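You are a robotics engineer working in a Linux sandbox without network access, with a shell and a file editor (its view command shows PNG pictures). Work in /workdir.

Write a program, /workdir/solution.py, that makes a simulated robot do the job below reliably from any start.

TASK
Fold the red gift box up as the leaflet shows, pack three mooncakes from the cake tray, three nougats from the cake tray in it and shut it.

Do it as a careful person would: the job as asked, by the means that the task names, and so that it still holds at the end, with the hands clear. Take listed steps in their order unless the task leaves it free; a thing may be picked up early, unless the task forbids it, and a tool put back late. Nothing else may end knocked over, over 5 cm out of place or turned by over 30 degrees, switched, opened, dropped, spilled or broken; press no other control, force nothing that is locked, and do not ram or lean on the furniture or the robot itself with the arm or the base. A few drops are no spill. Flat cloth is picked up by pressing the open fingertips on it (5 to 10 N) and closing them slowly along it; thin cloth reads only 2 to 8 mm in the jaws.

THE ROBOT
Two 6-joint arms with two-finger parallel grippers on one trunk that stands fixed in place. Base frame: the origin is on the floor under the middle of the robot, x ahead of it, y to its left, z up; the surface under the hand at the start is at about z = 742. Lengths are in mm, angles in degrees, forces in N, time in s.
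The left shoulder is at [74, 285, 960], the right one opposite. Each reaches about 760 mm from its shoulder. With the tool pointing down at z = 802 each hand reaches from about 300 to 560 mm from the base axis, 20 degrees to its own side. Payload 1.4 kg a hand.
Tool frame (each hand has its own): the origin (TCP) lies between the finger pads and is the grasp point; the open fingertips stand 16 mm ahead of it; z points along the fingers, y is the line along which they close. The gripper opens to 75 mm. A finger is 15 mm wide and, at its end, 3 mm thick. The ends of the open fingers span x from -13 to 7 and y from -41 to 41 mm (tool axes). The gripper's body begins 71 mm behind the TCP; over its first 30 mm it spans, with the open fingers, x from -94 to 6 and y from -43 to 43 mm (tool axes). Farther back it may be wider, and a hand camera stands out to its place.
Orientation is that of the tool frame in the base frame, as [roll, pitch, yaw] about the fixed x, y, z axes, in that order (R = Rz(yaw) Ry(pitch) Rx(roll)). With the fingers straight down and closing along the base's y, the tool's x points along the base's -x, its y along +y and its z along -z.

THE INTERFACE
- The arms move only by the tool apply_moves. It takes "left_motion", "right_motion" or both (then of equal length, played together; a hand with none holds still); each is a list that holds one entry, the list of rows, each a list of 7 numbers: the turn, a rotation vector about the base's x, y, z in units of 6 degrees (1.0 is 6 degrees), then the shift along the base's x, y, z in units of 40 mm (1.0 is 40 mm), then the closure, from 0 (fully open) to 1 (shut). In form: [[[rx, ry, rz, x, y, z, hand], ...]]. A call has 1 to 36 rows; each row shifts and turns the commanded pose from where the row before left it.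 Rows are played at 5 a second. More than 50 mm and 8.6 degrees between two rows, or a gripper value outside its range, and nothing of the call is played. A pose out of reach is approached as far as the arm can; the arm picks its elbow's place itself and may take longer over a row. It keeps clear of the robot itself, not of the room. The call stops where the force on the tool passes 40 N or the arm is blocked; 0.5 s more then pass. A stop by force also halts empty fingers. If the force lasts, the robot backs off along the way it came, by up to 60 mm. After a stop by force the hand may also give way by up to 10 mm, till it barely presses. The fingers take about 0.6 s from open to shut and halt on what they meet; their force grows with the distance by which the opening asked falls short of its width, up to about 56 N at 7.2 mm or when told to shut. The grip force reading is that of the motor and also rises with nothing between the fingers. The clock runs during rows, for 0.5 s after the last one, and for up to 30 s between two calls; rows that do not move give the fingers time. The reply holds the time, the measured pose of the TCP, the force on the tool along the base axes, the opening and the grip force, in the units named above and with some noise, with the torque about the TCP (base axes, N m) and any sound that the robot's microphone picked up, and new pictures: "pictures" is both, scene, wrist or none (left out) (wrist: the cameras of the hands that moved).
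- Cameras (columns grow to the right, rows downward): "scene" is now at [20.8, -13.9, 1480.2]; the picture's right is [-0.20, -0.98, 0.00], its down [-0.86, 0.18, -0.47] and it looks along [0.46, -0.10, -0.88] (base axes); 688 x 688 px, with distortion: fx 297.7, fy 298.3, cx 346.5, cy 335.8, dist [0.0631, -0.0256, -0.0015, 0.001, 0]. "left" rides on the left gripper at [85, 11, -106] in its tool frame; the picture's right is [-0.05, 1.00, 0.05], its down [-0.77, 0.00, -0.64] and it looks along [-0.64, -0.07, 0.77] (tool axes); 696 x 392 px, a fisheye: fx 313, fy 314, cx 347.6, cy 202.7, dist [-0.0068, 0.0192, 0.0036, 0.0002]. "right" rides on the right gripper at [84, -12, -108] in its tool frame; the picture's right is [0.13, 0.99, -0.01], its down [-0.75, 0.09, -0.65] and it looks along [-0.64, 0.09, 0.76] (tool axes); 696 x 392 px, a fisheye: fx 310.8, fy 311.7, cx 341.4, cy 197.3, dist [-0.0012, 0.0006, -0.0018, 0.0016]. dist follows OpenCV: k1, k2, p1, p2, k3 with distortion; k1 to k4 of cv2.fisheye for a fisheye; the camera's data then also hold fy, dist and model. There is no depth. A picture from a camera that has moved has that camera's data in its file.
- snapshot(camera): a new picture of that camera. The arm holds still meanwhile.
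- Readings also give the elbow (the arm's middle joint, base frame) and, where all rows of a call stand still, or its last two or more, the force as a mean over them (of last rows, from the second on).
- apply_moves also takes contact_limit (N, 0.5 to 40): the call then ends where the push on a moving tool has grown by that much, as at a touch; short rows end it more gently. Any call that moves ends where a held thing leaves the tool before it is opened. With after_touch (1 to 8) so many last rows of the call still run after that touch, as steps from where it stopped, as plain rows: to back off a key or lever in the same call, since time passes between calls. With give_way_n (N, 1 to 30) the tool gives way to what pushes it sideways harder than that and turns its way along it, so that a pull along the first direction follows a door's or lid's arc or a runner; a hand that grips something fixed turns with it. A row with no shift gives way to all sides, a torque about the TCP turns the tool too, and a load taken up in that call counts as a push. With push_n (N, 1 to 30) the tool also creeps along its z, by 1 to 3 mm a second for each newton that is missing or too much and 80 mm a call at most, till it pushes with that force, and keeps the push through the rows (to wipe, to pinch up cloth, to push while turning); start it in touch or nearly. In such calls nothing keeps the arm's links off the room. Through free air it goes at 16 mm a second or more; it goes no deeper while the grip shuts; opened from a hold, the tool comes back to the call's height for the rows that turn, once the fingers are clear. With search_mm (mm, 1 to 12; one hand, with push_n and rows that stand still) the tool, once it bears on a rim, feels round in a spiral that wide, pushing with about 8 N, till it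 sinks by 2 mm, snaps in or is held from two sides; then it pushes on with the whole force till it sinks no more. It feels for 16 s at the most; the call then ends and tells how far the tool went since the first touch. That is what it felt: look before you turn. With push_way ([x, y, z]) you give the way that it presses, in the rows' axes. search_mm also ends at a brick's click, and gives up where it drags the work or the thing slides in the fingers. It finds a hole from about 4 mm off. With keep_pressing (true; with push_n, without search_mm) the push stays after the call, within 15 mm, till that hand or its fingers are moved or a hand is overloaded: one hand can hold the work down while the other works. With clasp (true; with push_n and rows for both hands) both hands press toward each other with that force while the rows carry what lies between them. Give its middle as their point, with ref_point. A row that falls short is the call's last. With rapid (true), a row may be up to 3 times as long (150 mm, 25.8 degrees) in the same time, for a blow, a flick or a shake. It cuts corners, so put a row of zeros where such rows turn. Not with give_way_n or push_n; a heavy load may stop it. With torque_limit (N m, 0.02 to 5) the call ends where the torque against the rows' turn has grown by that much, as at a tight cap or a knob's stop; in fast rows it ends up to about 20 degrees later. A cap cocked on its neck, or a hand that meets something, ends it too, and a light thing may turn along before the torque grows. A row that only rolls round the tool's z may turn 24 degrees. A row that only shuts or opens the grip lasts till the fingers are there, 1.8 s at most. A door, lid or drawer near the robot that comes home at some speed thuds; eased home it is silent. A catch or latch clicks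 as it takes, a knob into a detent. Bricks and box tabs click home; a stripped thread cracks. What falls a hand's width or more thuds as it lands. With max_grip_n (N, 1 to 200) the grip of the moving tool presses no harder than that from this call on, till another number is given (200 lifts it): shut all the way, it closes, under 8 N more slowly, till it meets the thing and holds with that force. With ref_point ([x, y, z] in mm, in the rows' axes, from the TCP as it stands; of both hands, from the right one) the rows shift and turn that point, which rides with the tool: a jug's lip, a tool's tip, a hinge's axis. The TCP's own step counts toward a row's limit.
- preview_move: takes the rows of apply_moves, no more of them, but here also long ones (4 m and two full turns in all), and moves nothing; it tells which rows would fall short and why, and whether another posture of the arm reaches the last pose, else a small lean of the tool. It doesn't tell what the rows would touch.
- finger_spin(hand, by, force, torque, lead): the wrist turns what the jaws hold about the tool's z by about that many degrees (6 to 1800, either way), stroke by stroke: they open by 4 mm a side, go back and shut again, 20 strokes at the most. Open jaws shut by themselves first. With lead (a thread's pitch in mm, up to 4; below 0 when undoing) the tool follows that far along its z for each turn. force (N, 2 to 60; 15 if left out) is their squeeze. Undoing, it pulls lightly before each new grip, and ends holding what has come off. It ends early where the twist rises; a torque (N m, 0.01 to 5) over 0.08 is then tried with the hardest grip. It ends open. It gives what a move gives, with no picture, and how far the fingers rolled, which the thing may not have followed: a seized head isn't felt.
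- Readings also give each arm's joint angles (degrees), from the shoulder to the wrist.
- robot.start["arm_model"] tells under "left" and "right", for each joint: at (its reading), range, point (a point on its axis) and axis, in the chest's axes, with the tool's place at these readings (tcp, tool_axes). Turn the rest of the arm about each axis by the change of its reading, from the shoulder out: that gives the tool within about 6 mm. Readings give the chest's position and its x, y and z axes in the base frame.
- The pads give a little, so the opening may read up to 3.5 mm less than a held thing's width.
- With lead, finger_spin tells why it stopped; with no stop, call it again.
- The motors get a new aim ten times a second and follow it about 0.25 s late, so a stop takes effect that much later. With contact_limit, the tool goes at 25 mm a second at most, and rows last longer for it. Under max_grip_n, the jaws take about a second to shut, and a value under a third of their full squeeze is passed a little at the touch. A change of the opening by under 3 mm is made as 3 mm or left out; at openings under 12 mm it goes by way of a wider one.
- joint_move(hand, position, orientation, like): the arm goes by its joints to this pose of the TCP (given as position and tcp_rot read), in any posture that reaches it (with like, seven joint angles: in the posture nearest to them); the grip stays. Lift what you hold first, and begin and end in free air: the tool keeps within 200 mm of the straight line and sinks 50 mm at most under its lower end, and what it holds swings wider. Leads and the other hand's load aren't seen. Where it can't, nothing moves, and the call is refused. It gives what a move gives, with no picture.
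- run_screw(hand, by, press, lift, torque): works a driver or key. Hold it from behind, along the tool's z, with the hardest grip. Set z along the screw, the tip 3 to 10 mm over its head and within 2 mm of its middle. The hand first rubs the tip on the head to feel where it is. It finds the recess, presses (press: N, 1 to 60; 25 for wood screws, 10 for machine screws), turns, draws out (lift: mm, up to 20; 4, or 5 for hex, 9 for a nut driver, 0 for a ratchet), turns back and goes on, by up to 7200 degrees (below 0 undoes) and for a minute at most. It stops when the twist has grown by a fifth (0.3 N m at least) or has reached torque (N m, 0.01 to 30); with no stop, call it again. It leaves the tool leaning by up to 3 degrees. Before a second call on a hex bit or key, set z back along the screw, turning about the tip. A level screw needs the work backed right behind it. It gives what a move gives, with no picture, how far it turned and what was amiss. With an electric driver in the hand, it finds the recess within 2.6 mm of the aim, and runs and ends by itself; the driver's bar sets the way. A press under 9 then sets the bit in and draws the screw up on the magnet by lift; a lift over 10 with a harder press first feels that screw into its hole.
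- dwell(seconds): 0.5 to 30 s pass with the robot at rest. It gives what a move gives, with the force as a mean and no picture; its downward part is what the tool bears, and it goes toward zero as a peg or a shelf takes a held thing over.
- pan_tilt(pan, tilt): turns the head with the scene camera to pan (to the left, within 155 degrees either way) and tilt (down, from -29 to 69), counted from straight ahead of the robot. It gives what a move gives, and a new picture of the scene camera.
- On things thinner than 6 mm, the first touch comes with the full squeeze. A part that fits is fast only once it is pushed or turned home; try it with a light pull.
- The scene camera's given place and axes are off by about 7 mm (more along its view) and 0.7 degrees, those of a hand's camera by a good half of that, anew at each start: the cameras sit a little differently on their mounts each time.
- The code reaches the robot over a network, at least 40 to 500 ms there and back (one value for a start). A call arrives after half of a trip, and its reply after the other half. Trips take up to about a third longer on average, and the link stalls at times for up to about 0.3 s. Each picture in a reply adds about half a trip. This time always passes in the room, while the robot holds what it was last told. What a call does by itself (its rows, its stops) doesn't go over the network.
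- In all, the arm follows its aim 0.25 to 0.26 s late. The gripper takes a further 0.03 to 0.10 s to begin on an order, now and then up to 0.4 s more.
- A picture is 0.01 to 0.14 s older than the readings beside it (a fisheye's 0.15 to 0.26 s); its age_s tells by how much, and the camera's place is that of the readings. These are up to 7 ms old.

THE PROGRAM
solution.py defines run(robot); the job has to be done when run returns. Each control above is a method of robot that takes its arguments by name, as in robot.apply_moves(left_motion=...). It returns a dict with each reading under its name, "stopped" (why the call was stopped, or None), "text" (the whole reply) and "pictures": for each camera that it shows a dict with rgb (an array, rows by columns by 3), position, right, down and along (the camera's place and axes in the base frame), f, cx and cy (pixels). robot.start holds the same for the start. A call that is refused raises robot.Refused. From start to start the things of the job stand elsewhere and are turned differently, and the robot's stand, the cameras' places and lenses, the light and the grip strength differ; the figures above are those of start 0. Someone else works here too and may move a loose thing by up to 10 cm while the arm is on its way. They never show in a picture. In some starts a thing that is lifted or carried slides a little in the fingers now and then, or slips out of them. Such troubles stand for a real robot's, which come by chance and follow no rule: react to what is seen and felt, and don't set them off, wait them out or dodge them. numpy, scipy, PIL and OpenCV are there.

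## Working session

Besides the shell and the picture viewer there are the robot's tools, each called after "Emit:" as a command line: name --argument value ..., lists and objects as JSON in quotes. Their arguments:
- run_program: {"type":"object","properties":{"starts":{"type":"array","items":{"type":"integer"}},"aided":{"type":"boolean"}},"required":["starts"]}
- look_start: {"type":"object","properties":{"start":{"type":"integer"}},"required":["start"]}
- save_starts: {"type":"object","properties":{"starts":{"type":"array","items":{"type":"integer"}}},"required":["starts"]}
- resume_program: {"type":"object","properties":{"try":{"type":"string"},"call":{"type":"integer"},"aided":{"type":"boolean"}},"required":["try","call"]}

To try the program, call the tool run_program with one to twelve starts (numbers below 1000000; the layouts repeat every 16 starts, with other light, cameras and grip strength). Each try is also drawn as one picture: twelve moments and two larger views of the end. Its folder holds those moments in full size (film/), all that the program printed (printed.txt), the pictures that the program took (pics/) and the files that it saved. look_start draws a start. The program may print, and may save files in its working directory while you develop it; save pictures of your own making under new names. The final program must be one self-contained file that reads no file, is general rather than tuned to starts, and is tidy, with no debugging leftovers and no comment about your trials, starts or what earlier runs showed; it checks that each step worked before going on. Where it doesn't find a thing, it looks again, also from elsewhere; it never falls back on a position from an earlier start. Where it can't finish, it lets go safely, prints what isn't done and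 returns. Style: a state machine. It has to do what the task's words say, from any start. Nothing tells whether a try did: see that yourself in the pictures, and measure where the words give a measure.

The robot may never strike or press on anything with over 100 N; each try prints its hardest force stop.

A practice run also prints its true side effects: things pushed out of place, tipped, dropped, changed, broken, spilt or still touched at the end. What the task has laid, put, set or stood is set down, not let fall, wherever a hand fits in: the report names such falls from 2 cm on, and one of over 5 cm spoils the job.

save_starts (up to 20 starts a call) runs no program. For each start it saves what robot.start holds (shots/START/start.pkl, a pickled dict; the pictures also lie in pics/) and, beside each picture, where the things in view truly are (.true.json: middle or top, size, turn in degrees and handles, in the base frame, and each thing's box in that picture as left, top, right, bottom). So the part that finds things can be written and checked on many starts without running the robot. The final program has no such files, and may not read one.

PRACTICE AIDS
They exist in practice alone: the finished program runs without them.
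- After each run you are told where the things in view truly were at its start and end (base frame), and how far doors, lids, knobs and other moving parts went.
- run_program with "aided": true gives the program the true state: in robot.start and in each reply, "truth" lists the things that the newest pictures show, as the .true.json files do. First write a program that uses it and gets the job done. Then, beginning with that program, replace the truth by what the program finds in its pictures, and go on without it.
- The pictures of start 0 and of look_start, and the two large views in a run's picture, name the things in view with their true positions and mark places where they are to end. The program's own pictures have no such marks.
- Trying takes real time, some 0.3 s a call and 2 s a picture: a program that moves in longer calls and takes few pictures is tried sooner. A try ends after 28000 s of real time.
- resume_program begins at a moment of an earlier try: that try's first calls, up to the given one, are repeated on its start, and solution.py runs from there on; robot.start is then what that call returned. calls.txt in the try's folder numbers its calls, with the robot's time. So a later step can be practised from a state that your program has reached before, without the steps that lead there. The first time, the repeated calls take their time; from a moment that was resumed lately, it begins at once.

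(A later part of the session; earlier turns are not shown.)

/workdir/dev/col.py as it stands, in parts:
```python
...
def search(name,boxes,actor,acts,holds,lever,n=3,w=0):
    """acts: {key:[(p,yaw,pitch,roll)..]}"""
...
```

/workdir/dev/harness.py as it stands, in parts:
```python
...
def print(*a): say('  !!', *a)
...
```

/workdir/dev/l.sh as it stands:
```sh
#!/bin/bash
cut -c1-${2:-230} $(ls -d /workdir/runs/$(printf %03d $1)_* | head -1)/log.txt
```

Emit:
run_program --starts '[0,1,2,3,4,5,6,7,8,9,12,15]' --aided true

```text
start 0: the program ran to its end; ended at 498 s after 240 calls; force stops 0; side effects: gift tray was pushed out of place; picture: runs/091_start0/film.png
truly, at the start (base frame, mm): red gift box middle [425.0, 126.0, 744.0], turned -20.0 degrees; mooncake middle [471.0, -344.0, 756.0], turned 10.0 degrees; red gift box inside top [425.0, 128.0, 745.0], turned -20.0 degrees; mooncake middle [358.0, -272.0, 756.0], turned 133.0 degrees; mooncake middle [450.0, -170.0, 756.0], turned 145.0 degrees; nougat middle [388.0, -363.0, 756.0], turned 123.0 degrees; nougat middle [361.0, -186.0, 756.0], turned -17.0 degrees; nougat middle [459.0, -262.0, 756.0], turned 31.0 degrees; red gift box left front ear middle [265.0, 66.0, 744.0], turned to -0.0 degrees (shut 90.0, open 0.0); cake tray middle [414.0, -260.0, 749.0], turned -167.0 degrees; red gift box wall top middle [375.0, -8.0, 744.0], turned to -0.0 degrees (shut 90.0, open 0.0); red gift box inner wall middle [364.0, -35.0, 744.0], turned to -0.0 degrees (shut 90.0, open 0.0); red gift box front wall middle [385.0, 20.0, 744.0], turned to -0.0 degrees (shut 90.0, open 0.0); red gift box left side middle [305.0, 171.0, 744.0], turned to 0.0 degrees (shut 90.0, open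 0.0); red gift box right front ear middle [505.0, -24.0, 744.0], turned to 0.0 degrees (shut 90.0, open 0.0); red gift box left back ear middle [344.0, 276.0, 744.0], turned to 0.0 degrees (shut 90.0, open 0.0)
truly, at the end (base frame, mm): red gift box middle [419.0, 111.0, 744.0], turned -22.0 degrees; mooncake middle [473.0, -424.0, 756.0], turned 11.0 degrees; red gift box inside top [419.0, 112.0, 745.0], turned -22.0 degrees; mooncake middle [359.0, -354.0, 756.0], turned 133.0 degrees; mooncake middle [451.0, -250.0, 756.0], turned 146.0 degrees; nougat middle [391.0, -444.0, 756.0], turned 124.0 degrees; nougat middle [362.0, -267.0, 756.0], turned -16.0 degrees; nougat middle [461.0, -342.0, 756.0], turned 32.0 degrees; red gift box left lid wing middle [393.0, 363.0, 744.0], turned to 0.0 degrees (shut 90.0, open 0.0); red gift box left back ear middle [376.0, 219.0, 777.0], turned to 86.3 degrees (shut 90.0, open 0.0); cake tray middle [415.0, -340.0, 749.0], turned -167.0 degrees; red gift box left side middle [318.0, 151.0, 770.0], turned to 75.3 degrees (shut 90.0, open 0.0); red gift box lid middle [501.0, 316.0, 744.0], turned to -0.0 degrees (shut 90.0, open 0.0); red gift box back wall middle [461.0, 216.0, 744.0], turned to -0.0 degrees (shut 90.0, open 0.0); red gift box lid flap middle [539.0, 412.0, 744.0], turned to 0.0 degrees (shut 90.0, open 0.0); red gift box inner wall middle [354.0, -50.0, 744.0], turned to 0.0 degrees (shut 90.0, open 0.0)
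truly, parts that move: red gift box left front ear turns from 90 (shut) to 0 (open) degrees: -0 at the start, -0.7 to 1.5 on the way, 1.5 at the end; red gift box wall top turns from 90 (shut) to 0 (open) degrees: -0 at the start, -0 to -0 on the way, -0 at the end; red gift box inner wall turns from 90 (shut) to 0 (open) degrees: -0 at the start, -0 to -0 on the way, 0 at the end; red gift box front wall turns from 90 (shut) to 0 (open) degrees: -0 at the start, -0 to 0.1 on the way, 0 at the end; red gift box left side turns from 90 (shut) to 0 (open) degrees: 0 at the start, 0 to 134.5 on the way, 75.3 at the end; red gift box right front ear turns from 90 (shut) to 0 (open) degrees: 0 at the start, -3.8 to 0 on the way, -1 at the end; red gift box left back ear turns from 90 (shut) to 0 (open) degrees: 0 at the start, -0.7 to 147.6 on the way, 86.3 at the end; red gift box back wall turns from 90 (shut) to 0 (open) degrees: -0 at the start, -0 to -0 on the way, -0 at the end

start 1: the program ran to its end; ended at 640 s after 326 calls; force stops 0; side effects: gift tray was pushed out of place; picture: runs/091_start1/film.png
truly, at the start (base frame, mm): red gift box middle [413.0, 233.0, 745.0], turned 19.0 degrees; mooncake middle [613.0, -84.0, 757.0], turned -177.0 degrees; red gift box inside top [412.0, 234.0, 746.0], turned 19.0 degrees; mooncake middle [491.0, -69.0, 757.0], turned 30.0 degrees; mooncake middle [554.0, -17.0, 757.0], turned -10.0 degrees; nougat middle [530.0, -161.0, 757.0], turned -153.0 degrees; nougat middle [466.0, -217.0, 757.0], turned 30.0 degrees; nougat middle [429.0, -140.0, 757.0], turned -101.0 degrees; red gift box left side middle [291.0, 192.0, 745.0], turned to 0.0 degrees (shut 90.0, open 0.0); red gift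 box left front ear middle [328.0, 85.0, 745.0], turned to -0.0 degrees (shut 90.0, open 0.0); cake tray middle [517.0, -118.0, 749.0], turned -49.0 degrees; red gift box left back ear middle [256.0, 298.0, 745.0], turned to 0.0 degrees (shut 90.0, open 0.0); red gift box front wall middle [449.0, 125.0, 745.0], turned to -0.0 degrees (shut 90.0, open 0.0); red gift box wall top middle [459.0, 97.0, 745.0], turned to -0.0 degrees (shut 90.0, open 0.0); red gift box inner wall middle [468.0, 69.0, 745.0], turned to -0.0 degrees (shut 90.0, open 0.0); red gift box back wall middle [377.0, 340.0, 745.0], turned to -0.0 degrees (shut 90.0, open 0.0)
truly, at the end (base frame, mm): red gift box middle [354.0, 122.0, 745.0], turned 20.0 degrees; mooncake middle [602.0, -333.0, 757.0], turned -178.0 degrees; red gift box inside top [353.0, 123.0, 746.0], turned 20.0 degrees; mooncake middle [481.0, -315.0, 757.0], turned 29.0 degrees; mooncake middle [545.0, -265.0, 757.0], turned -11.0 degrees; nougat middle [518.0, -408.0, 757.0], turned -154.0 degrees; nougat middle [453.0, -463.0, 757.0], turned 29.0 degrees; nougat middle [417.0, -385.0, 757.0], turned -103.0 degrees; red gift box lid flap middle [243.0, 427.0, 745.0], turned to 0.1 degrees (shut 90.0, open 0.0); red gift box lid middle [278.0, 330.0, 745.0], turned to 0.0 degrees (shut 90.0, open 0.0); red gift box left lid wing middle [166.0, 293.0, 745.0], turned to 0.3 degrees (shut 90.0, open 0.0); red gift box right lid wing middle [388.0, 373.0, 745.0], turned to 0.3 degrees (shut 90.0, open 0.0)
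truly, parts that move: red gift box left side turns from 90 (shut) to 0 (open) degrees: 0 at the start, 0 to 134 on the way, 73.3 at the end; red gift box left front ear turns from 90 (shut) to 0 (open) degrees: -0 at the start, -0.1 to 144.1 on the way, 84.2 at the end; red gift box left back ear turns from 90 (shut) to 0 (open) degrees: 0 at the start, 0 to 139.8 on the way, 81.7 at the end; red gift box front wall turns from 90 (shut) to 0 (open) degrees: -0 at the start, -0 to 17 on the way, 4.2 at the end; red gift box wall top turns from 90 (shut) to 0 (open) degrees: -0 at the start, -0 to 37.7 on the way, 18.6 at the end; red gift box inner wall turns from 90 (shut) to 0 (open) degrees: -0 at the start, -0 to 21.8 on the way, 7.6 at the end; red gift box back wall turns from 90 (shut) to 0 (open) degrees: -0 at the start, -0 to 2.2 on the way, -0 at the end; red gift box lid flap turns from 90 (shut) to 0 (open) degrees: -0 at the start, -0 to 0.1 on the way, 0.1 at the end

start 2: the program ran to its end; ended at 1182 s after 493 calls; force stops 0; side effects: none; picture: runs/091_start2/film.png
truly, at the start (base frame, mm): red gift box middle [455.0, 239.0, 738.0], turned 15.0 degrees; mooncake middle [534.0, -30.0, 751.0], turned 173.0 degrees; red gift box inside top [455.0, 241.0, 740.0], turned 15.0 degrees; mooncake middle [472.0, -66.0, 751.0], turned 29.0 degrees; mooncake middle [390.0, -114.0, 751.0], turned 65.0 degrees; nougat middle [563.0, -131.0, 752.0], turned -143.0 degrees; nougat middle [435.0, -199.0, 752.0], turned -169.0 degrees; nougat middle [496.0, -143.0, 752.0], turned -146.0 degrees; red gift box left side middle [332.0, 206.0, 738.0], turned to 0.0 degrees (shut 90.0, open 0.0); red gift box left front ear middle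 [361.0, 98.0, 738.0], turned to -0.0 degrees (shut 90.0, open 0.0); red gift box left back ear middle [303.0, 315.0, 738.0], turned to 0.0 degrees (shut 90.0, open 0.0); red gift box front wall middle [485.0, 130.0, 738.0], turned to -0.0 degrees (shut 90.0, open 0.0); red gift box wall top middle [492.0, 101.0, 738.0], turned to -0.0 degrees (shut 90.0, open 0.0); red gift box back wall middle [426.0, 349.0, 738.0], turned to -0.0 degrees (shut 90.0, open 0.0); red gift box inner wall middle [500.0, 73.0, 738.0], turned to -0.0 degrees (shut 90.0, open 0.0); red gift box right side middle [579.0, 273.0, 738.0], turned to 0.0 degrees (shut 90.0, open 0.0)
truly, at the end (base frame, mm): red gift box middle [370.0, 166.0, 738.0], turned -3.0 degrees; mooncake middle [534.0, -30.0, 751.0], turned 173.0 degrees; red gift box inside top [370.0, 167.0, 740.0], turned -3.0 degrees; mooncake middle [472.0, -66.0, 751.0], turned 29.0 degrees; mooncake middle [390.0, -114.0, 751.0], turned 65.0 degrees; nougat middle [563.0, -131.0, 752.0], turned -143.0 degrees; nougat middle [435.0, -199.0, 752.0], turned -169.0 degrees; nougat middle [496.0, -143.0, 752.0], turned -146.0 degrees; red gift box left lid wing middle [264.0, 396.0, 738.0], turned to 0.0 degrees (shut 90.0, open 0.0); red gift box lid flap middle [386.0, 490.0, 738.0], turned to 0.0 degrees (shut 90.0, open 0.0); red gift box lid middle [381.0, 387.0, 738.0], turned to -0.0 degrees (shut 90.0, open 0.0)
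truly, parts that move: red gift box left side turns from 90 (shut) to 0 (open) degrees: 0 at the start, 0 to 137.7 on the way, 81.5 at the end; red gift box left front ear turns from 90 (shut) to 0 (open) degrees: -0 at the start, -6.2 to 140.6 on the way, 82.1 at the end; red gift box left back ear turns from 90 (shut) to 0 (open) degrees: 0 at the start, -6.2 to 139.8 on the way, 81.5 at the end; red gift box front wall turns from 90 (shut) to 0 (open) degrees: -0 at the start, -0 to 18.9 on the way, 5.1 at the end; red gift box wall top turns from 90 (shut) to 0 (open) degrees: -0 at the start, -0 to 35.6 on the way, 14.7 at the end; red gift box back wall turns from 90 (shut) to 0 (open) degrees: -0 at the start, -0 to 1.1 on the way, 0 at the end; red gift box inner wall turns from 90 (shut) to 0 (open) degrees: -0 at the start, -0 to 17.5 on the way, 6 at the end; red gift box right side turns from 90 (shut) to 0 (open) degrees: 0 at the start, 0 to 137.1 on the way, 81.3 at the end

start 3: the program ran to its end; ended at 1043 s after 560 calls; force stops 0; side effects: gift tray was pushed out of place; picture: runs/091_start3/film.png
truly, at the start (base frame, mm): red gift box middle [457.0, 242.0, 741.0], turned 30.0 degrees; mooncake middle [629.0, -216.0, 753.0], turned -156.0 degrees; red gift box inside top [457.0, 244.0, 743.0], turned 30.0 degrees; mooncake middle [628.0, -144.0, 753.0], turned -178.0 degrees; mooncake middle [621.0, -47.0, 753.0], turned 128.0 degrees; nougat middle [542.0, -139.0, 753.0], turned 7.0 degrees; nougat middle [548.0, -207.0, 753.0], turned -143.0 degrees; nougat middle [541.0, -35.0, 753.0], turned 8.0 degrees; red gift box left side middle [347.0, 177.0, 741.0], turned to 0.0 degrees (shut 90.0, open 0.0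); red gift box left front ear middle [404.0, 80.0, 741.0], turned to -0.0 degrees (shut 90.0, open 0.0); red gift box left back ear middle [290.0, 275.0, 741.0], turned to 0.0 degrees (shut 90.0, open 0.0); red gift box front wall middle [515.0, 144.0, 741.0], turned to -0.0 degrees (shut 90.0, open 0.0); red gift box wall top middle [530.0, 119.0, 741.0], turned to -0.0 degrees (shut 90.0, open 0.0); red gift box inner wall middle [545.0, 93.0, 741.0], turned to 0.0 degrees (shut 90.0, open 0.0); red gift box back wall middle [400.0, 340.0, 741.0], turned to -0.0 degrees (shut 90.0, open 0.0); red gift box left lid wing middle [242.0, 377.0, 741.0], turned to 0.0 degrees (shut 90.0, open 0.0)
truly, at the end (base frame, mm): red gift box middle [430.0, 21.0, 741.0], turned -8.0 degrees; mooncake middle [585.0, -417.0, 753.0], turned -157.0 degrees; red gift box inside top [430.0, 22.0, 743.0], turned -8.0 degrees; mooncake middle [585.0, -345.0, 753.0], turned -179.0 degrees; mooncake middle [580.0, -248.0, 753.0], turned 127.0 degrees; nougat middle [499.0, -339.0, 753.0], turned 6.0 degrees; nougat middle [504.0, -406.0, 753.0], turned -144.0 degrees; nougat middle [500.0, -235.0, 753.0], turned 7.0 degrees
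truly, parts that move: red gift box left side turns from 90 (shut) to 0 (open) degrees: 0 at the start, 0 to 136.5 on the way, 89.3 at the end; red gift box left front ear turns from 90 (shut) to 0 (open) degrees: -0 at the start, -3.8 to 141.7 on the way, 89.6 at the end; red gift box left back ear turns from 90 (shut) to 0 (open) degrees: 0 at the start, -1 to 153.9 on the way, 90 at the end; red gift box front wall turns from 90 (shut) to 0 (open) degrees: -0 at the start, -0 to 92.9 on the way, 89.5 at the end; red gift box wall top turns from 90 (shut) to 0 (open) degrees: -0 at the start, -0 to 89.6 on the way, 88.9 at the end; red gift box inner wall turns from 90 (shut) to 0 (open) degrees: 0 at the start, 0 to 122.2 on the way, 90.4 at the end; red gift box back wall turns from 90 (shut) to 0 (open) degrees: -0 at the start, -0.6 to 3.2 on the way, 0 at the end; red gift box left lid wing turns from 90 (shut) to 0 (open) degrees: 0 at the start, 0 to 0.1 on the way, 0.1 at the end

start 4: the program ran to its end; ended at 340 s after 109 calls; force stops 0; side effects: none; picture: runs/091_start4/film.png
truly, at the start (base frame, mm): red gift box middle [476.0, 291.0, 751.0], turned 27.0 degrees; mooncake middle [488.0, 0.0, 765.0], turned 160.0 degrees; red gift box inside top [476.0, 292.0, 753.0], turned 27.0 degrees; mooncake middle [582.0, 12.0, 765.0], turned -34.0 degrees; mooncake middle [385.0, 14.0, 765.0], turned 105.0 degrees; nougat middle [403.0, -85.0, 764.0], turned 63.0 degrees; nougat middle [503.0, -77.0, 764.0], turned 35.0 degrees; nougat middle [583.0, -97.0, 764.0], turned -152.0 degrees; red gift box left side middle [362.0, 233.0, 751.0], turned to 0.0 degrees (shut 90.0, open 0.0); red gift box left front ear middle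 [413.0, 132.0, 751.0], turned to -0.0 degrees (shut 90.0, open 0.0); red gift box left back ear middle [311.0, 333.0, 751.0], turned to 0.0 degrees (shut 90.0, open 0.0); red gift box front wall middle [528.0, 190.0, 751.0], turned to -0.0 degrees (shut 90.0, open 0.0); red gift box wall top middle [541.0, 163.0, 751.0], turned to -0.0 degrees (shut 90.0, open 0.0); red gift box back wall middle [425.0, 392.0, 751.0], turned to -0.0 degrees (shut 90.0, open 0.0); red gift box inner wall middle [555.0, 137.0, 751.0], turned to 0.0 degrees (shut 90.0, open 0.0); red gift box left lid wing middle [270.0, 438.0, 751.0], turned to 0.0 degrees (shut 90.0, open 0.0)
truly, at the end (base frame, mm): red gift box middle [476.0, 291.0, 751.0], turned 27.0 degrees; mooncake middle [488.0, 0.0, 765.0], turned 160.0 degrees; red gift box inside top [476.0, 292.0, 753.0], turned 27.0 degrees; mooncake middle [582.0, 12.0, 765.0], turned -34.0 degrees; mooncake middle [385.0, 14.0, 765.0], turned 105.0 degrees; nougat middle [403.0, -85.0, 764.0], turned 63.0 degrees; nougat middle [503.0, -77.0, 764.0], turned 35.0 degrees; nougat middle [583.0, -97.0, 764.0], turned -152.0 degrees; red gift box lid flap middle [329.0, 580.0, 751.0], turned to 0.0 degrees (shut 90.0, open 0.0); red gift box left lid wing middle [270.0, 438.0, 751.0], turned to 0.0 degrees (shut 90.0, open 0.0); red gift box lid middle [376.0, 488.0, 751.0], turned to 0.0 degrees (shut 90.0, open 0.0); red gift box left back ear middle [311.0, 333.0, 751.0], turned to 0.0 degrees (shut 90.0, open 0.0); red gift box right lid wing middle [480.0, 544.0, 751.0], turned to 0.0 degrees (shut 90.0, open 0.0)
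truly, parts that move: red gift box left side turns from 90 (shut) to 0 (open) degrees: 0 at the start, 0 to 0 on the way, 0 at the end; red gift box left front ear turns from 90 (shut) to 0 (open) degrees: -0 at the start, -0 to -0 on the way, -0 at the end; red gift box left back ear turns from 90 (shut) to 0 (open) degrees: 0 at the start, 0 to 0 on the way, 0 at the end; red gift box front wall turns from 90 (shut) to 0 (open) degrees: -0 at the start, -0 to -0 on the way, -0 at the end; red gift box wall top turns from 90 (shut) to 0 (open) degrees: -0 at the start, -0 to -0 on the way, -0 at the end; red gift box back wall turns from 90 (shut) to 0 (open) degrees: -0 at the start, -0 to -0 on the way, -0 at the end; red gift box inner wall turns from 90 (shut) to 0 (open) degrees: 0 at the start, 0 to 0 on the way, 0 at the end; red gift box left lid wing turns from 90 (shut) to 0 (open) degrees: 0 at the start, 0 to 0 on the way, 0 at the end

start 5: the program ran to its end; ended at 1087 s after 515 calls; force stops 1, the hardest at 44 N; side effects: gift tray was pushed out of place; picture: runs/091_start5/film.png
truly, at the start (base frame, mm): red gift box middle [379.0, 260.0, 747.0], turned 18.0 degrees; mooncake middle [483.0, -72.0, 759.0], turned -155.0 degrees; red gift box inside top [379.0, 262.0, 748.0], turned 18.0 degrees; mooncake middle [331.0, -15.0, 759.0], turned -87.0 degrees; mooncake middle [392.0, 13.0, 759.0], turned -72.0 degrees; nougat middle [346.0, -89.0, 759.0], turned -74.0 degrees; nougat middle [420.0, -83.0, 759.0], turned -156.0 degrees; nougat middle [488.0, 0.0, 759.0], turned -15.0 degrees; red gift box front wall middle [415.0, 153.0, 747.0], turned to -0.0 degrees (shut 90.0, open 0.0); red gift box left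 front ear middle [293.0, 114.0, 747.0], turned to -0.0 degrees (shut 90.0, open 0.0); red gift box left side middle [258.0, 220.0, 747.0], turned to 0.0 degrees (shut 90.0, open 0.0); cake tray middle [414.0, -50.0, 751.0], turned 96.0 degrees; red gift box wall top middle [424.0, 124.0, 747.0], turned to -0.0 degrees (shut 90.0, open 0.0); red gift box inner wall middle [433.0, 97.0, 747.0], turned to -0.0 degrees (shut 90.0, open 0.0); red gift box back wall middle [344.0, 368.0, 747.0], turned to -0.0 degrees (shut 90.0, open 0.0); red gift box left back ear middle [223.0, 327.0, 747.0], turned to 0.0 degrees (shut 90.0, open 0.0)
truly, at the end (base frame, mm): red gift box middle [335.0, 46.0, 747.0], turned 17.0 degrees; mooncake middle [491.0, -347.0, 759.0], turned -157.0 degrees; red gift box inside top [334.0, 48.0, 748.0], turned 17.0 degrees; mooncake middle [342.0, -285.0, 759.0], turned -89.0 degrees; mooncake middle [404.0, -258.0, 759.0], turned -75.0 degrees; nougat middle [353.0, -358.0, 759.0], turned -76.0 degrees; nougat middle [428.0, -356.0, 759.0], turned -158.0 degrees; nougat middle [499.0, -275.0, 759.0], turned -17.0 degrees; red gift box lid flap middle [241.0, 357.0, 747.0], turned to 0.0 degrees (shut 90.0, open 0.0)
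truly, parts that move: red gift box front wall turns from 90 (shut) to 0 (open) degrees: -0 at the start, -0.1 to 93.1 on the way, 13.1 at the end; red gift box left front ear turns from 90 (shut) to 0 (open) degrees: -0 at the start, -2.6 to 141.9 on the way, 83.4 at the end; red gift box left side turns from 90 (shut) to 0 (open) degrees: 0 at the start, 0 to 135.7 on the way, 80.2 at the end; red gift box wall top turns from 90 (shut) to 0 (open) degrees: -0 at the start, -0 to 76.6 on the way, 42.1 at the end; red gift box inner wall turns from 90 (shut) to 0 (open) degrees: -0 at the start, -0 to 122.4 on the way, 70.7 at the end; red gift box back wall turns from 90 (shut) to 0 (open) degrees: -0 at the start, -0.1 to 3.3 on the way, 0 at the end; red gift box left back ear turns from 90 (shut) to 0 (open) degrees: 0 at the start, -1.2 to 147.5 on the way, 83.9 at the end; red gift box lid flap turns from 90 (shut) to 0 (open) degrees: -0 at the start, -0 to -0 on the way, 0 at the end

start 6: the program ran to its end; ended at 1562 s after 680 calls; force stops 1, the hardest at 40 N; side effects: none; picture: runs/091_start6/film.png
truly, at the start (base frame, mm): red gift box middle [367.0, 220.0, 734.0], turned -1.0 degrees; mooncake middle [359.0, -197.0, 746.0], turned 176.0 degrees; red gift box inside top [367.0, 221.0, 735.0], turned -1.0 degrees; mooncake middle [436.0, -98.0, 746.0], turned 90.0 degrees; mooncake middle [449.0, -197.0, 746.0], turned -92.0 degrees; nougat middle [523.0, -215.0, 747.0], turned -173.0 degrees; nougat middle [347.0, -113.0, 747.0], turned -169.0 degrees; nougat middle [534.0, -131.0, 747.0], turned -40.0 degrees; red gift box front wall middle [365.0, 106.0, 734.0], turned to -0.0 degrees (shut 90.0, open 0.0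); red gift box wall top middle [364.0, 76.0, 734.0], turned to -0.0 degrees (shut 90.0, open 0.0); red gift box inner wall middle [364.0, 47.0, 734.0], turned to -0.0 degrees (shut 90.0, open 0.0); red gift box left front ear middle [237.0, 109.0, 734.0], turned to -0.0 degrees (shut 90.0, open 0.0); red gift box right front ear middle [493.0, 105.0, 734.0], turned to 0.0 degrees (shut 90.0, open 0.0); red gift box left side middle [239.0, 222.0, 734.0], turned to 0.0 degrees (shut 90.0, open 0.0); red gift box right side middle [495.0, 217.0, 734.0], turned to 0.0 degrees (shut 90.0, open 0.0); red gift box back wall middle [369.0, 333.0, 734.0], turned to -0.0 degrees (shut 90.0, open 0.0)
truly, at the end (base frame, mm): red gift box middle [360.0, 91.0, 734.0], turned -1.0 degrees; mooncake middle [359.0, -197.0, 746.0], turned 176.0 degrees; red gift box inside top [360.0, 92.0, 735.0], turned -1.0 degrees; mooncake middle [436.0, -98.0, 746.0], turned 90.0 degrees; mooncake middle [449.0, -197.0, 746.0], turned -92.0 degrees; nougat middle [523.0, -215.0, 747.0], turned -173.0 degrees; nougat middle [347.0, -113.0, 747.0], turned -169.0 degrees; nougat middle [534.0, -131.0, 747.0], turned -40.0 degrees; red gift box lid flap middle [363.0, 416.0, 734.0], turned to 0.0 degrees (shut 90.0, open 0.0); red gift box left lid wing middle [245.0, 317.0, 734.0], turned to 0.3 degrees (shut 90.0, open 0.0)
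truly, parts that move: red gift box front wall turns from 90 (shut) to 0 (open) degrees: -0 at the start, -0 to 100.1 on the way, 34.2 at the end; red gift box wall top turns from 90 (shut) to 0 (open) degrees: -0 at the start, -0 to 112 on the way, 66.8 at the end; red gift box inner wall turns from 90 (shut) to 0 (open) degrees: -0 at the start, -0.8 to 112.9 on the way, 41.4 at the end; red gift box left front ear turns from 90 (shut) to 0 (open) degrees: -0 at the start, -6.7 to 140.8 on the way, 82.9 at the end; red gift box right front ear turns from 90 (shut) to 0 (open) degrees: 0 at the start, -4.7 to 142.3 on the way, 83.3 at the end; red gift box left side turns from 90 (shut) to 0 (open) degrees: 0 at the start, 0 to 137.9 on the way, 79.4 at the end; red gift box right side turns from 90 (shut) to 0 (open) degrees: 0 at the start, 0 to 136.9 on the way, 81.3 at the end; red gift box back wall turns from 90 (shut) to 0 (open) degrees: -0 at the start, -0.4 to 2.4 on the way, -0 at the end

start 7: the program ran to its end; ended at 1076 s after 572 calls; force stops 1, the hardest at 44 N; side effects: none; picture: runs/091_start7/film.png
truly, at the start (base frame, mm): red gift box middle [498.0, 117.0, 735.0], turned 17.0 degrees; mooncake middle [427.0, -273.0, 748.0], turned 32.0 degrees; red gift box inside top [498.0, 119.0, 736.0], turned 17.0 degrees; mooncake middle [536.0, -274.0, 748.0], turned 154.0 degrees; mooncake middle [471.0, -342.0, 748.0], turned 57.0 degrees; nougat middle [334.0, -332.0, 748.0], turned -15.0 degrees; nougat middle [482.0, -217.0, 748.0], turned -35.0 degrees; nougat middle [392.0, -404.0, 748.0], turned -10.0 degrees; red gift box left side middle [376.0, 79.0, 735.0], turned to 0.0 degrees (shut 90.0, open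 0.0); red gift box left front ear middle [409.0, -28.0, 735.0], turned to -0.0 degrees (shut 90.0, open 0.0); red gift box left back ear middle [343.0, 187.0, 735.0], turned to 0.0 degrees (shut 90.0, open 0.0); cake tray middle [434.0, -308.0, 740.0], turned -51.0 degrees; red gift box front wall middle [532.0, 9.0, 735.0], turned to -0.0 degrees (shut 90.0, open 0.0); red gift box left lid wing middle [319.0, 297.0, 735.0], turned to 0.0 degrees (shut 90.0, open 0.0); red gift box wall top middle [541.0, -19.0, 735.0], turned to -0.0 degrees (shut 90.0, open 0.0); red gift box back wall middle [465.0, 226.0, 735.0], turned to -0.0 degrees (shut 90.0, open 0.0)
truly, at the end (base frame, mm): red gift box middle [381.0, 112.0, 735.0], turned 2.0 degrees; mooncake middle [428.0, -282.0, 748.0], turned 30.0 degrees; red gift box inside top [381.0, 113.0, 736.0], turned 2.0 degrees; mooncake middle [537.0, -287.0, 748.0], turned 152.0 degrees; mooncake middle [471.0, -352.0, 748.0], turned 55.0 degrees; nougat middle [333.0, -338.0, 748.0], turned -17.0 degrees; nougat middle [486.0, -228.0, 748.0], turned -37.0 degrees; nougat middle [389.0, -412.0, 748.0], turned -12.0 degrees; red gift box left lid wing middle [257.0, 333.0, 735.0], turned to 0.0 degrees (shut 90.0, open 0.0); red gift box lid flap middle [372.0, 436.0, 735.0], turned to 0.1 degrees (shut 90.0, open 0.0)
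truly, parts that move: red gift box left side turns from 90 (shut) to 0 (open) degrees: 0 at the start, 0 to 135.2 on the way, 77.2 at the end; red gift box left front ear turns from 90 (shut) to 0 (open) degrees: -0 at the start, -1.7 to 158.7 on the way, 93.6 at the end; red gift box left back ear turns from 90 (shut) to 0 (open) degrees: 0 at the start, -1.3 to 141 on the way, 82.1 at the end; red gift box front wall turns from 90 (shut) to 0 (open) degrees: -0 at the start, -0 to 92.9 on the way, 16.6 at the end; red gift box left lid wing turns from 90 (shut) to 0 (open) degrees: 0 at the start, 0 to 0 on the way, 0 at the end; red gift box wall top turns from 90 (shut) to 0 (open) degrees: -0 at the start, -0 to 126.4 on the way, 59.3 at the end; red gift box back wall turns from 90 (shut) to 0 (open) degrees: -0 at the start, -0.8 to 3.4 on the way, -0 at the end; red gift box lid turns from 90 (shut) to 0 (open) degrees: -0 at the start, -0 to -0 on the way, 0 at the end

start 8: the program ran to its end; ended at 1204 s after 557 calls; force stops 0; side effects: gift tray was pushed out of place; picture: runs/091_start8/film.png
truly, at the start (base frame, mm): red gift box middle [284.0, 386.0, 743.0], turned 5.0 degrees; mooncake middle [400.0, -37.0, 756.0], turned 130.0 degrees; red gift box inside top [283.0, 388.0, 744.0], turned 5.0 degrees; mooncake middle [338.0, -94.0, 756.0], turned -64.0 degrees; mooncake middle [419.0, 53.0, 756.0], turned 132.0 degrees; nougat middle [351.0, 23.0, 755.0], turned -23.0 degrees; nougat middle [470.0, -23.0, 755.0], turned 133.0 degrees; nougat middle [277.0, -24.0, 755.0], turned 50.0 degrees; red gift box wall top middle [296.0, 243.0, 743.0], turned to -0.0 degrees (shut 90.0, open 0.0); red gift box inner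 wall middle [298.0, 214.0, 743.0], turned to -0.0 degrees (shut 90.0, open 0.0); red gift box front wall middle [293.0, 273.0, 743.0], turned to -0.0 degrees (shut 90.0, open 0.0); red gift box right front ear middle [421.0, 285.0, 743.0], turned to 0.0 degrees (shut 90.0, open 0.0); red gift box left front ear middle [165.0, 263.0, 743.0], turned to -0.0 degrees (shut 90.0, open 0.0); red gift box right side middle [411.0, 397.0, 743.0], turned to 0.0 degrees (shut 90.0, open 0.0); red gift box left side middle [156.0, 375.0, 743.0], turned to 0.0 degrees (shut 90.0, open 0.0); red gift box back wall middle [274.0, 499.0, 743.0], turned to -0.0 degrees (shut 90.0, open 0.0)
truly, at the end (base frame, mm): red gift box middle [348.0, 77.0, 743.0], turned -1.0 degrees; mooncake middle [416.0, -302.0, 756.0], turned 130.0 degrees; red gift box inside top [348.0, 78.0, 744.0], turned -1.0 degrees; mooncake middle [354.0, -359.0, 756.0], turned -64.0 degrees; mooncake middle [434.0, -212.0, 756.0], turned 132.0 degrees; nougat middle [366.0, -242.0, 755.0], turned -23.0 degrees; nougat middle [485.0, -288.0, 755.0], turned 133.0 degrees; nougat middle [292.0, -289.0, 755.0], turned 50.0 degrees; red gift box lid flap middle [356.0, 401.0, 743.0], turned to 0.0 degrees (shut 90.0, open 0.0); red gift box left lid wing middle [236.0, 304.0, 743.0], turned to 0.2 degrees (shut 90.0, open 0.0)
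truly, parts that move: red gift box wall top turns from 90 (shut) to 0 (open) degrees: -0 at the start, -0 to 63.4 on the way, 60.7 at the end; red gift box inner wall turns from 90 (shut) to 0 (open) degrees: -0 at the start, -0 to 18.8 on the way, 5.5 at the end; red gift box front wall turns from 90 (shut) to 0 (open) degrees: -0 at the start, -0 to 2.1 on the way, -0 at the end; red gift box right front ear turns from 90 (shut) to 0 (open) degrees: 0 at the start, -5.5 to 147.9 on the way, 83.8 at the end; red gift box left front ear turns from 90 (shut) to 0 (open) degrees: -0 at the start, -2.8 to -0 on the way, -0.6 at the end; red gift box right side turns from 90 (shut) to 0 (open) degrees: 0 at the start, 0 to 137.3 on the way, 81.6 at the end; red gift box left side turns from 90 (shut) to 0 (open) degrees: 0 at the start, 0 to 135.9 on the way, 79.9 at the end; red gift box back wall turns from 90 (shut) to 0 (open) degrees: -0 at the start, -0 to 0.1 on the way, 0 at the end

start 9: the program ran to its end; ended at 314 s after 160 calls; force stops 0; side effects: none; picture: runs/091_start9/film.png
truly, at the start (base frame, mm): red gift box middle [445.0, 306.0, 733.0], turned 6.0 degrees; mooncake middle [436.0, -98.0, 746.0], turned 127.0 degrees; red gift box inside top [445.0, 308.0, 735.0], turned 6.0 degrees; mooncake middle [357.0, -121.0, 746.0], turned -44.0 degrees; mooncake middle [509.0, -75.0, 746.0], turned 124.0 degrees; nougat middle [409.0, 7.0, 747.0], turned 69.0 degrees; nougat middle [342.0, -28.0, 747.0], turned 80.0 degrees; nougat middle [520.0, 20.0, 747.0], turned -72.0 degrees; red gift box left front ear middle [329.0, 182.0, 733.0], turned to -0.0 degrees (shut 90.0, open 0.0); red gift box left side middle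 [318.0, 294.0, 733.0], turned to 0.0 degrees (shut 90.0, open 0.0); red gift box front wall middle [456.0, 194.0, 733.0], turned to -0.0 degrees (shut 90.0, open 0.0); red gift box wall top middle [459.0, 164.0, 733.0], turned to -0.0 degrees (shut 90.0, open 0.0); red gift box inner wall middle [462.0, 135.0, 733.0], turned to 0.0 degrees (shut 90.0, open 0.0); red gift box left back ear middle [307.0, 406.0, 733.0], turned to 0.0 degrees (shut 90.0, open 0.0); cake tray middle [432.0, -55.0, 738.0], turned 96.0 degrees; red gift box back wall middle [434.0, 419.0, 733.0], turned to -0.0 degrees (shut 90.0, open 0.0)
truly, at the end (base frame, mm): red gift box middle [358.0, 275.0, 734.0], turned 13.0 degrees; mooncake middle [436.0, -98.0, 746.0], turned 127.0 degrees; red gift box inside top [358.0, 276.0, 735.0], turned 13.0 degrees; mooncake middle [357.0, -121.0, 746.0], turned -44.0 degrees; mooncake middle [509.0, -75.0, 746.0], turned 124.0 degrees; nougat middle [409.0, 7.0, 747.0], turned 69.0 degrees; nougat middle [342.0, -28.0, 747.0], turned 80.0 degrees; nougat middle [520.0, 20.0, 747.0], turned -72.0 degrees; red gift box lid flap middle [284.0, 591.0, 734.0], turned to 0.0 degrees (shut 90.0, open 0.0); red gift box left lid wing middle [192.0, 466.0, 734.0], turned to 0.0 degrees (shut 90.0, open 0.0); red gift box lid middle [307.0, 490.0, 733.0], turned to 0.0 degrees (shut 90.0, open 0.0); red gift box left back ear middle [208.0, 355.0, 734.0], turned to 0.0 degrees (shut 90.0, open 0.0); red gift box right lid wing middle [421.0, 521.0, 734.0], turned to 0.1 degrees (shut 90.0, open 0.0); red gift box back wall middle [332.0, 385.0, 733.0], turned to -0.0 degrees (shut 90.0, open 0.0)
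truly, parts that move: red gift box left front ear turns from 90 (shut) to 0 (open) degrees: -0 at the start, -0 to -0 on the way, 0 at the end; red gift box left side turns from 90 (shut) to 0 (open) degrees: 0 at the start, 0 to 0 on the way, 0 at the end; red gift box front wall turns from 90 (shut) to 0 (open) degrees: -0 at the start, -0 to -0 on the way, 0 at the end; red gift box wall top turns from 90 (shut) to 0 (open) degrees: -0 at the start, -0 to -0 on the way, -0 at the end; red gift box inner wall turns from 90 (shut) to 0 (open) degrees: 0 at the start, 0 to 0 on the way, -0 at the end; red gift box left back ear turns from 90 (shut) to 0 (open) degrees: 0 at the start, 0 to 0 on the way, 0 at the end; red gift box back wall turns from 90 (shut) to 0 (open) degrees: -0 at the start, -0 to -0 on the way, -0 at the end; red gift box left lid wing turns from 90 (shut) to 0 (open) degrees: 0 at the start, 0 to 0 on the way, 0 at the end

start 12: the program ran to its end; ended at 1034 s after 517 calls; force stops 1, the hardest at 44 N; side effects: none; picture: runs/091_start12/film.png
truly, at the start (base frame, mm): red gift box middle [447.0, 215.0, 738.0], turned -32.0 degrees; mooncake middle [342.0, -143.0, 751.0], turned 85.0 degrees; red gift box inside top [448.0, 216.0, 739.0], turned -32.0 degrees; mooncake middle [339.0, -335.0, 751.0], turned -158.0 degrees; mooncake middle [272.0, -193.0, 751.0], turned 94.0 degrees; nougat middle [383.0, -219.0, 750.0], turned 90.0 degrees; nougat middle [296.0, -254.0, 750.0], turned 10.0 degrees; nougat middle [430.0, -295.0, 750.0], turned 28.0 degrees; red gift box inner wall middle [356.0, 68.0, 738.0], turned to 0.0 degrees (shut 90.0, open 0.0); red gift box wall top middle [372.0, 93.0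, 738.0], turned to -0.0 degrees (shut 90.0, open 0.0); red gift box left front ear middle [279.0, 186.0, 738.0], turned to -0.0 degrees (shut 90.0, open 0.0); cake tray middle [339.0, -241.0, 743.0], turned -147.0 degrees; red gift box front wall middle [387.0, 118.0, 738.0], turned to -0.0 degrees (shut 90.0, open 0.0); red gift box left side middle [338.0, 282.0, 738.0], turned to 0.0 degrees (shut 90.0, open 0.0); red gift box right front ear middle [497.0, 52.0, 738.0], turned to -0.0 degrees (shut 90.0, open 0.0); red gift box right side middle [556.0, 147.0, 738.0], turned to 0.0 degrees (shut 90.0, open 0.0)
truly, at the end (base frame, mm): red gift box middle [372.0, 118.0, 738.0], turned -31.0 degrees; mooncake middle [325.0, -164.0, 751.0], turned 90.0 degrees; red gift box inside top [373.0, 119.0, 740.0], turned -31.0 degrees; mooncake middle [340.0, -355.0, 751.0], turned -152.0 degrees; mooncake middle [260.0, -219.0, 751.0], turned 99.0 degrees; nougat middle [372.0, -236.0, 750.0], turned 96.0 degrees; nougat middle [290.0, -278.0, 750.0], turned 15.0 degrees; nougat middle [427.0, -306.0, 750.0], turned 33.0 degrees; red gift box left lid wing middle [385.0, 371.0, 738.0], turned to 0.2 degrees (shut 90.0, open 0.0)
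truly, parts that move: red gift box inner wall turns from 90 (shut) to 0 (open) degrees: 0 at the start, 0 to 124.4 on the way, 74.2 at the end; red gift box wall top turns from 90 (shut) to 0 (open) degrees: -0 at the start, -8.1 to 68.9 on the way, 29.4 at the end; red gift box left front ear turns from 90 (shut) to 0 (open) degrees: -0 at the start, -0 to 154.2 on the way, 90.1 at the end; red gift box front wall turns from 90 (shut) to 0 (open) degrees: -0 at the start, -0.2 to 94.4 on the way, 13 at the end; red gift box left side turns from 90 (shut) to 0 (open) degrees: 0 at the start, 0 to 132.9 on the way, 77.7 at the end; red gift box right front ear turns from 90 (shut) to 0 (open) degrees: -0 at the start, -2.2 to 148.4 on the way, 77.8 at the end; red gift box right side turns from 90 (shut) to 0 (open) degrees: 0 at the start, 0 to 135.5 on the way, 80.4 at the end; red gift box left back ear turns from 90 (shut) to 0 (open) degrees: 0 at the start, 0 to 140.8 on the way, 81.6 at the end

start 15: the program ran to its end; ended at 1046 s after 586 calls; force stops 0; side effects: none; picture: runs/091_start15/film.png
truly, at the start (base frame, mm): red gift box middle [513.0, 56.0, 734.0], turned -35.0 degrees; mooncake middle [395.0, -256.0, 746.0], turned 137.0 degrees; red gift box inside top [514.0, 57.0, 736.0], turned -35.0 degrees; mooncake middle [506.0, -275.0, 746.0], turned 38.0 degrees; mooncake middle [473.0, -356.0, 746.0], turned 100.0 degrees; nougat middle [399.0, -432.0, 746.0], turned -78.0 degrees; nougat middle [406.0, -333.0, 746.0], turned 14.0 degrees; nougat middle [483.0, -443.0, 746.0], turned -22.0 degrees; red gift box left front ear middle [344.0, 36.0, 734.0], turned to -0.0 degrees (shut 90.0, open 0.0); cake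 tray middle [445.0, -346.0, 738.0], turned -4.0 degrees; red gift box inner wall middle [415.0, -86.0, 734.0], turned to -0.0 degrees (shut 90.0, open 0.0); red gift box wall top middle [432.0, -62.0, 734.0], turned to -0.0 degrees (shut 90.0, open 0.0); red gift box front wall middle [449.0, -37.0, 734.0], turned to -0.0 degrees (shut 90.0, open 0.0); red gift box left side middle [408.0, 129.0, 734.0], turned to 0.0 degrees (shut 90.0, open 0.0); red gift box left back ear middle [472.0, 221.0, 734.0], turned to 0.0 degrees (shut 90.0, open 0.0); red gift box right front ear middle [554.0, -110.0, 734.0], turned to 0.0 degrees (shut 90.0, open 0.0)
truly, at the end (base frame, mm): red gift box middle [500.0, 99.0, 734.0], turned -34.0 degrees; mooncake middle [395.0, -256.0, 746.0], turned 137.0 degrees; red gift box inside top [501.0, 100.0, 736.0], turned -34.0 degrees; mooncake middle [506.0, -275.0, 746.0], turned 38.0 degrees; mooncake middle [473.0, -356.0, 746.0], turned 100.0 degrees; nougat middle [399.0, -432.0, 746.0], turned -78.0 degrees; nougat middle [406.0, -333.0, 746.0], turned 14.0 degrees; nougat middle [483.0, -443.0, 746.0], turned -22.0 degrees
truly, parts that move: red gift box left front ear turns from 90 (shut) to 0 (open) degrees: -0 at the start, -6.1 to 155 on the way, 90 at the end; red gift box inner wall turns from 90 (shut) to 0 (open) degrees: -0 at the start, -0 to 121.8 on the way, 65.3 at the end; red gift box wall top turns from 90 (shut) to 0 (open) degrees: -0 at the start, -0.1 to 85.9 on the way, 25.7 at the end; red gift box front wall turns from 90 (shut) to 0 (open) degrees: -0 at the start, -0.1 to 95.3 on the way, 12.9 at the end; red gift box left side turns from 90 (shut) to 0 (open) degrees: 0 at the start, 0 to 137.6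 on the way, 76.4 at the end; red gift box left back ear turns from 90 (shut) to 0 (open) degrees: 0 at the start, -6 to 144.3 on the way, 83.6 at the end; red gift box right front ear turns from 90 (shut) to 0 (open) degrees: 0 at the start, -2.2 to 146.7 on the way, 73.3 at the end; red gift box back wall turns from 90 (shut) to 0 (open) degrees: -0 at the start, -0.1 to 3.7 on the way, 0 at the end
```

```bash
cd /workdir && cat > dev/sum.py <<'E'
# sum.py run [starts] : one-line summaries
import sys,glob,re
ab=lambda n:''.join(w[0] for w in n.split())
for d in sorted(glob.glob(f'/workdir/runs/{int(sys.argv[1]):03d}_*'),key=lambda d:int(d.split('start')[1])):
    k=d.split('start')[1]
    if sys.argv[2:] and k not in sys.argv[2:]: continue
    o='';last=''
    for l in open(d+'/log.txt'):
        if l.startswith('=='): o+='|'+ab(l[3:l.index('@')])+re.search(r'@(\d+)',l)[1]; t=l[l.index('t='):].strip()
        elif l.startswith('  !!'):
            m=l.split(':',1)[1].strip()[:44]; o+=' !'+(m if m!=last else '"'); last=m
        elif l.startswith(('EXC','END')): o+=' '+l.strip()
        elif l.startswith('   slide'): o+=' >'+l.split()[1]
    print(k,o,t)
E
python dev/sum.py 91
```

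```text
0 |fb27|ft30 !the tray is not in sight|ct34|r40|ct53 >(420,60,-21) !the fingertip slipped off the card's edge|rs78|r84|rs107 >(360,0,-23)|rs146|te166|te185 >(440,150,-23) !a hand fell short of its goal|te207 !"|r208 !"|r210 !"|r212 !"|r214 !stopped in row 3 (right hand): the arm was b|r216|r222 !a hand fell short of its goal|te231 !"|r232 !"|r233 !"|r234 !"|r235 !"|r236 !"|r237 !"|r238 !"|r239 END stuck !" !tuck ears, bend knee, roll front, crease lid|e240 t=498 cpu=61
1 |fb27|ft30|ct50 !the fingertip slipped off the card's edge|rs63|r69 >(400,0,19)|rs107 !"|rs120|r126|te148|te171|te191|te210|bk236|bk262 !"|bk278|r284 !"|bk298|r304 !"|bk319|r325 END stuck !bend knee, roll front, crease lid, raise bac|e326 t=640 cpu=45
2 |fb27|ft30 !the tray is not in sight|ct34|r40 !"|ct42|r48 !"|ct50|r56 >(380,210,15) !the fingertip slipped off the card's edge|rs86|r92 >(440,210,16) >(400,210,16) >(440,210,17) !the hands have no room to work together|rs130|r136 >(400,210,16) >(440,210,17) >(400,210,16) !"|rs174|r180 >(440,210,17) >(400,210,16) >(440,210,17) !"|rs220|r226 >(440,210,17)|rs255 !the fingertip slipped off the card's edge|rs268|r274|rs290|te311|te331|te351 >(360,210,-15) >(360,180,-5)|te400|bk425 !"|bk442|r448 >(360,150,-3) !the box is not where it was|rf450|r456 >(360,150,-3) !there is no place where the hands have room |rf468|r474 !"|r480 !"|r486 !"|r492 END stuck !roll front, crease lid, raise back, find cak|e493 t=1182 cpu=277
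3 |fb26|ft29|ct44 >(480,60,31) !the fingertip slipped off the card's edge|rs74|r80|rs96 >(460,90,32) !"|rs123|r129|rs144|te166|te187|te208 >(440,30,-0) >(440,30,-0) >(420,60,5)|te271|bk297 !"|bk315|r321 >(440,0,6) !the box is not where it was|rf323|r329 >(440,0,6) >(440,0,8) >(440,30,-15)|rf424|rf469|rf514|rf559 END stuck !roll front, crease lid, raise back, find cak|e560 t=1043 cpu=86
4 |fb27|ft30 !the tray is not in sight|ct34|r40 !"|ct44|r50 !"|ct54|r60 !there is no place where the hands have room |r66 !"|r72 !"|r78 !"|r84 !"|r90 !"|r96 !"|r102 !"|r108 END stuck !raise sides, tuck ears, bend knee, roll fron|e109 t=340 cpu=168
5 |fb26|ft29 !the tray is not in sight|ct33|r39 !"|ct43|r49|ct68 >(440,0,17)|rs105 >(360,0,17)|rs142|te164|te184|te204|te223|bk247|bk276 !the fingertip slipped off the card's edge|bk290|r296 !stopped in row 11 (right hand): the force on|rf305|r311|rf364|rf409|rf461|rf514 END stuck !roll front, crease lid, raise back, find cak|e515 t=1086 cpu=67
6 |fb27|ft30 !the tray is not in sight|ct32|r38 !"|ct40|r46 !"|ct48|r54 !the fingertip slipped off the card's edge|rs66|r72 !"|rs82|r88|rs104 !"|rs117|r123 !the box is not where it was|rs126|r132|rs149|te169|te189 >(380,180,0)|te222 >(340,180,0)|te254|bk277|bk301 !the fingertip slipped off the card's edge|bk318|r324 !"|bk340 !stopped in row 1 (left hand): the force on t|r341|r347 >(320,240,-15) >(340,150,0) >(340,150,-0)|rf478|rf527 !a hand fell short of its goal|rf550|r556 >(360,90,2)|rf626|rf679 END stuck !roll front, crease lid, raise back, find cak|e680 t=1562 cpu=171
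7 |fb27|ft30 !the tray is not in sight|ct34|r40 !"|ct42|r48 !"|ct50|r56 >(440,-30,15)|rs93 >(380,30,-15) >(400,90,-2) !the fingertip slipped off the card's edge|rs133|r139|rs155|te176|te196 !a hand fell short of its goal|te210 !stopped in row 6 (right hand): the arm was b|r211|r217|te236|bk261|bk288 !the fingertip slipped off the card's edge|bk303|r309|rf366 !stopped in row 1 (right hand): the force on |rf407 !stopped in row 4 (right hand): the held thin|r409|r415|rf470|rf518|rf571 END stuck !roll front, crease lid, raise back, find cak|e572 t=1076 cpu=77
8 |fb26|ft29|ct47 >(360,90,6) >(360,90,5) !a hand fell short of its goal|rs82|r88 >(360,90,3)|rs121 !the fingertip slipped off the card's edge|rs133|r139|rs155|te176|te196|te215|te235|bk257 !"|bk273|r279 >(340,60,1)|rf343|rf396|rf449|rf503|rf556 END stuck !roll front, crease lid, raise back, find cak|e557 t=1204 cpu=159
9 |fb26|ft29 !the tray is not in sight|ct33|r39 !"|ct43|r49 !"|ct53|r59 >(360,270,15) >(360,270,12) !a hand fell short of its goal|rs104|r110 >(360,270,13) !"|rs131|r137 !"|rs147 !"|r148 !"|r149 !"|r150 !"|r151 !"|r152 !"|r153 !"|r154 !"|r155 !"|r156 !"|r157 !"|r158 END stuck !raise sides, tuck ears, bend knee, roll fron|e160 t=314 cpu=83
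12 |fb27|ft30 !the tray is not in sight|ct34|r40 !"|ct42|r48 !"|ct50|r56|rs80 >(340,60,-34)|rs118|te139|te159 >(460,210,-32)|te193|te214|bk238 !the fingertip slipped off the card's edge|bk253|r259 >(360,120,-31)|rf321|rf371 !stopped in row 4 (right hand): the force on |rf421|r427|rf476|rf516 END stuck !roll front, crease lid, raise back, find cak|e517 t=1034 cpu=82
15 |fb27|ft30|rs55 >(400,30,-35) !the fingertip slipped off the card's edge|rs85|r91 !"|rs104|r110|rs126|te147|te166 >(460,30,-38)|te202|te223|bk250|bk277 !"|bk296|r302|rf362|rf421|rf475|rf531|rf585 END stuck !roll front, crease lid, raise back, find cak|e586 t=1046 cpu=68
```

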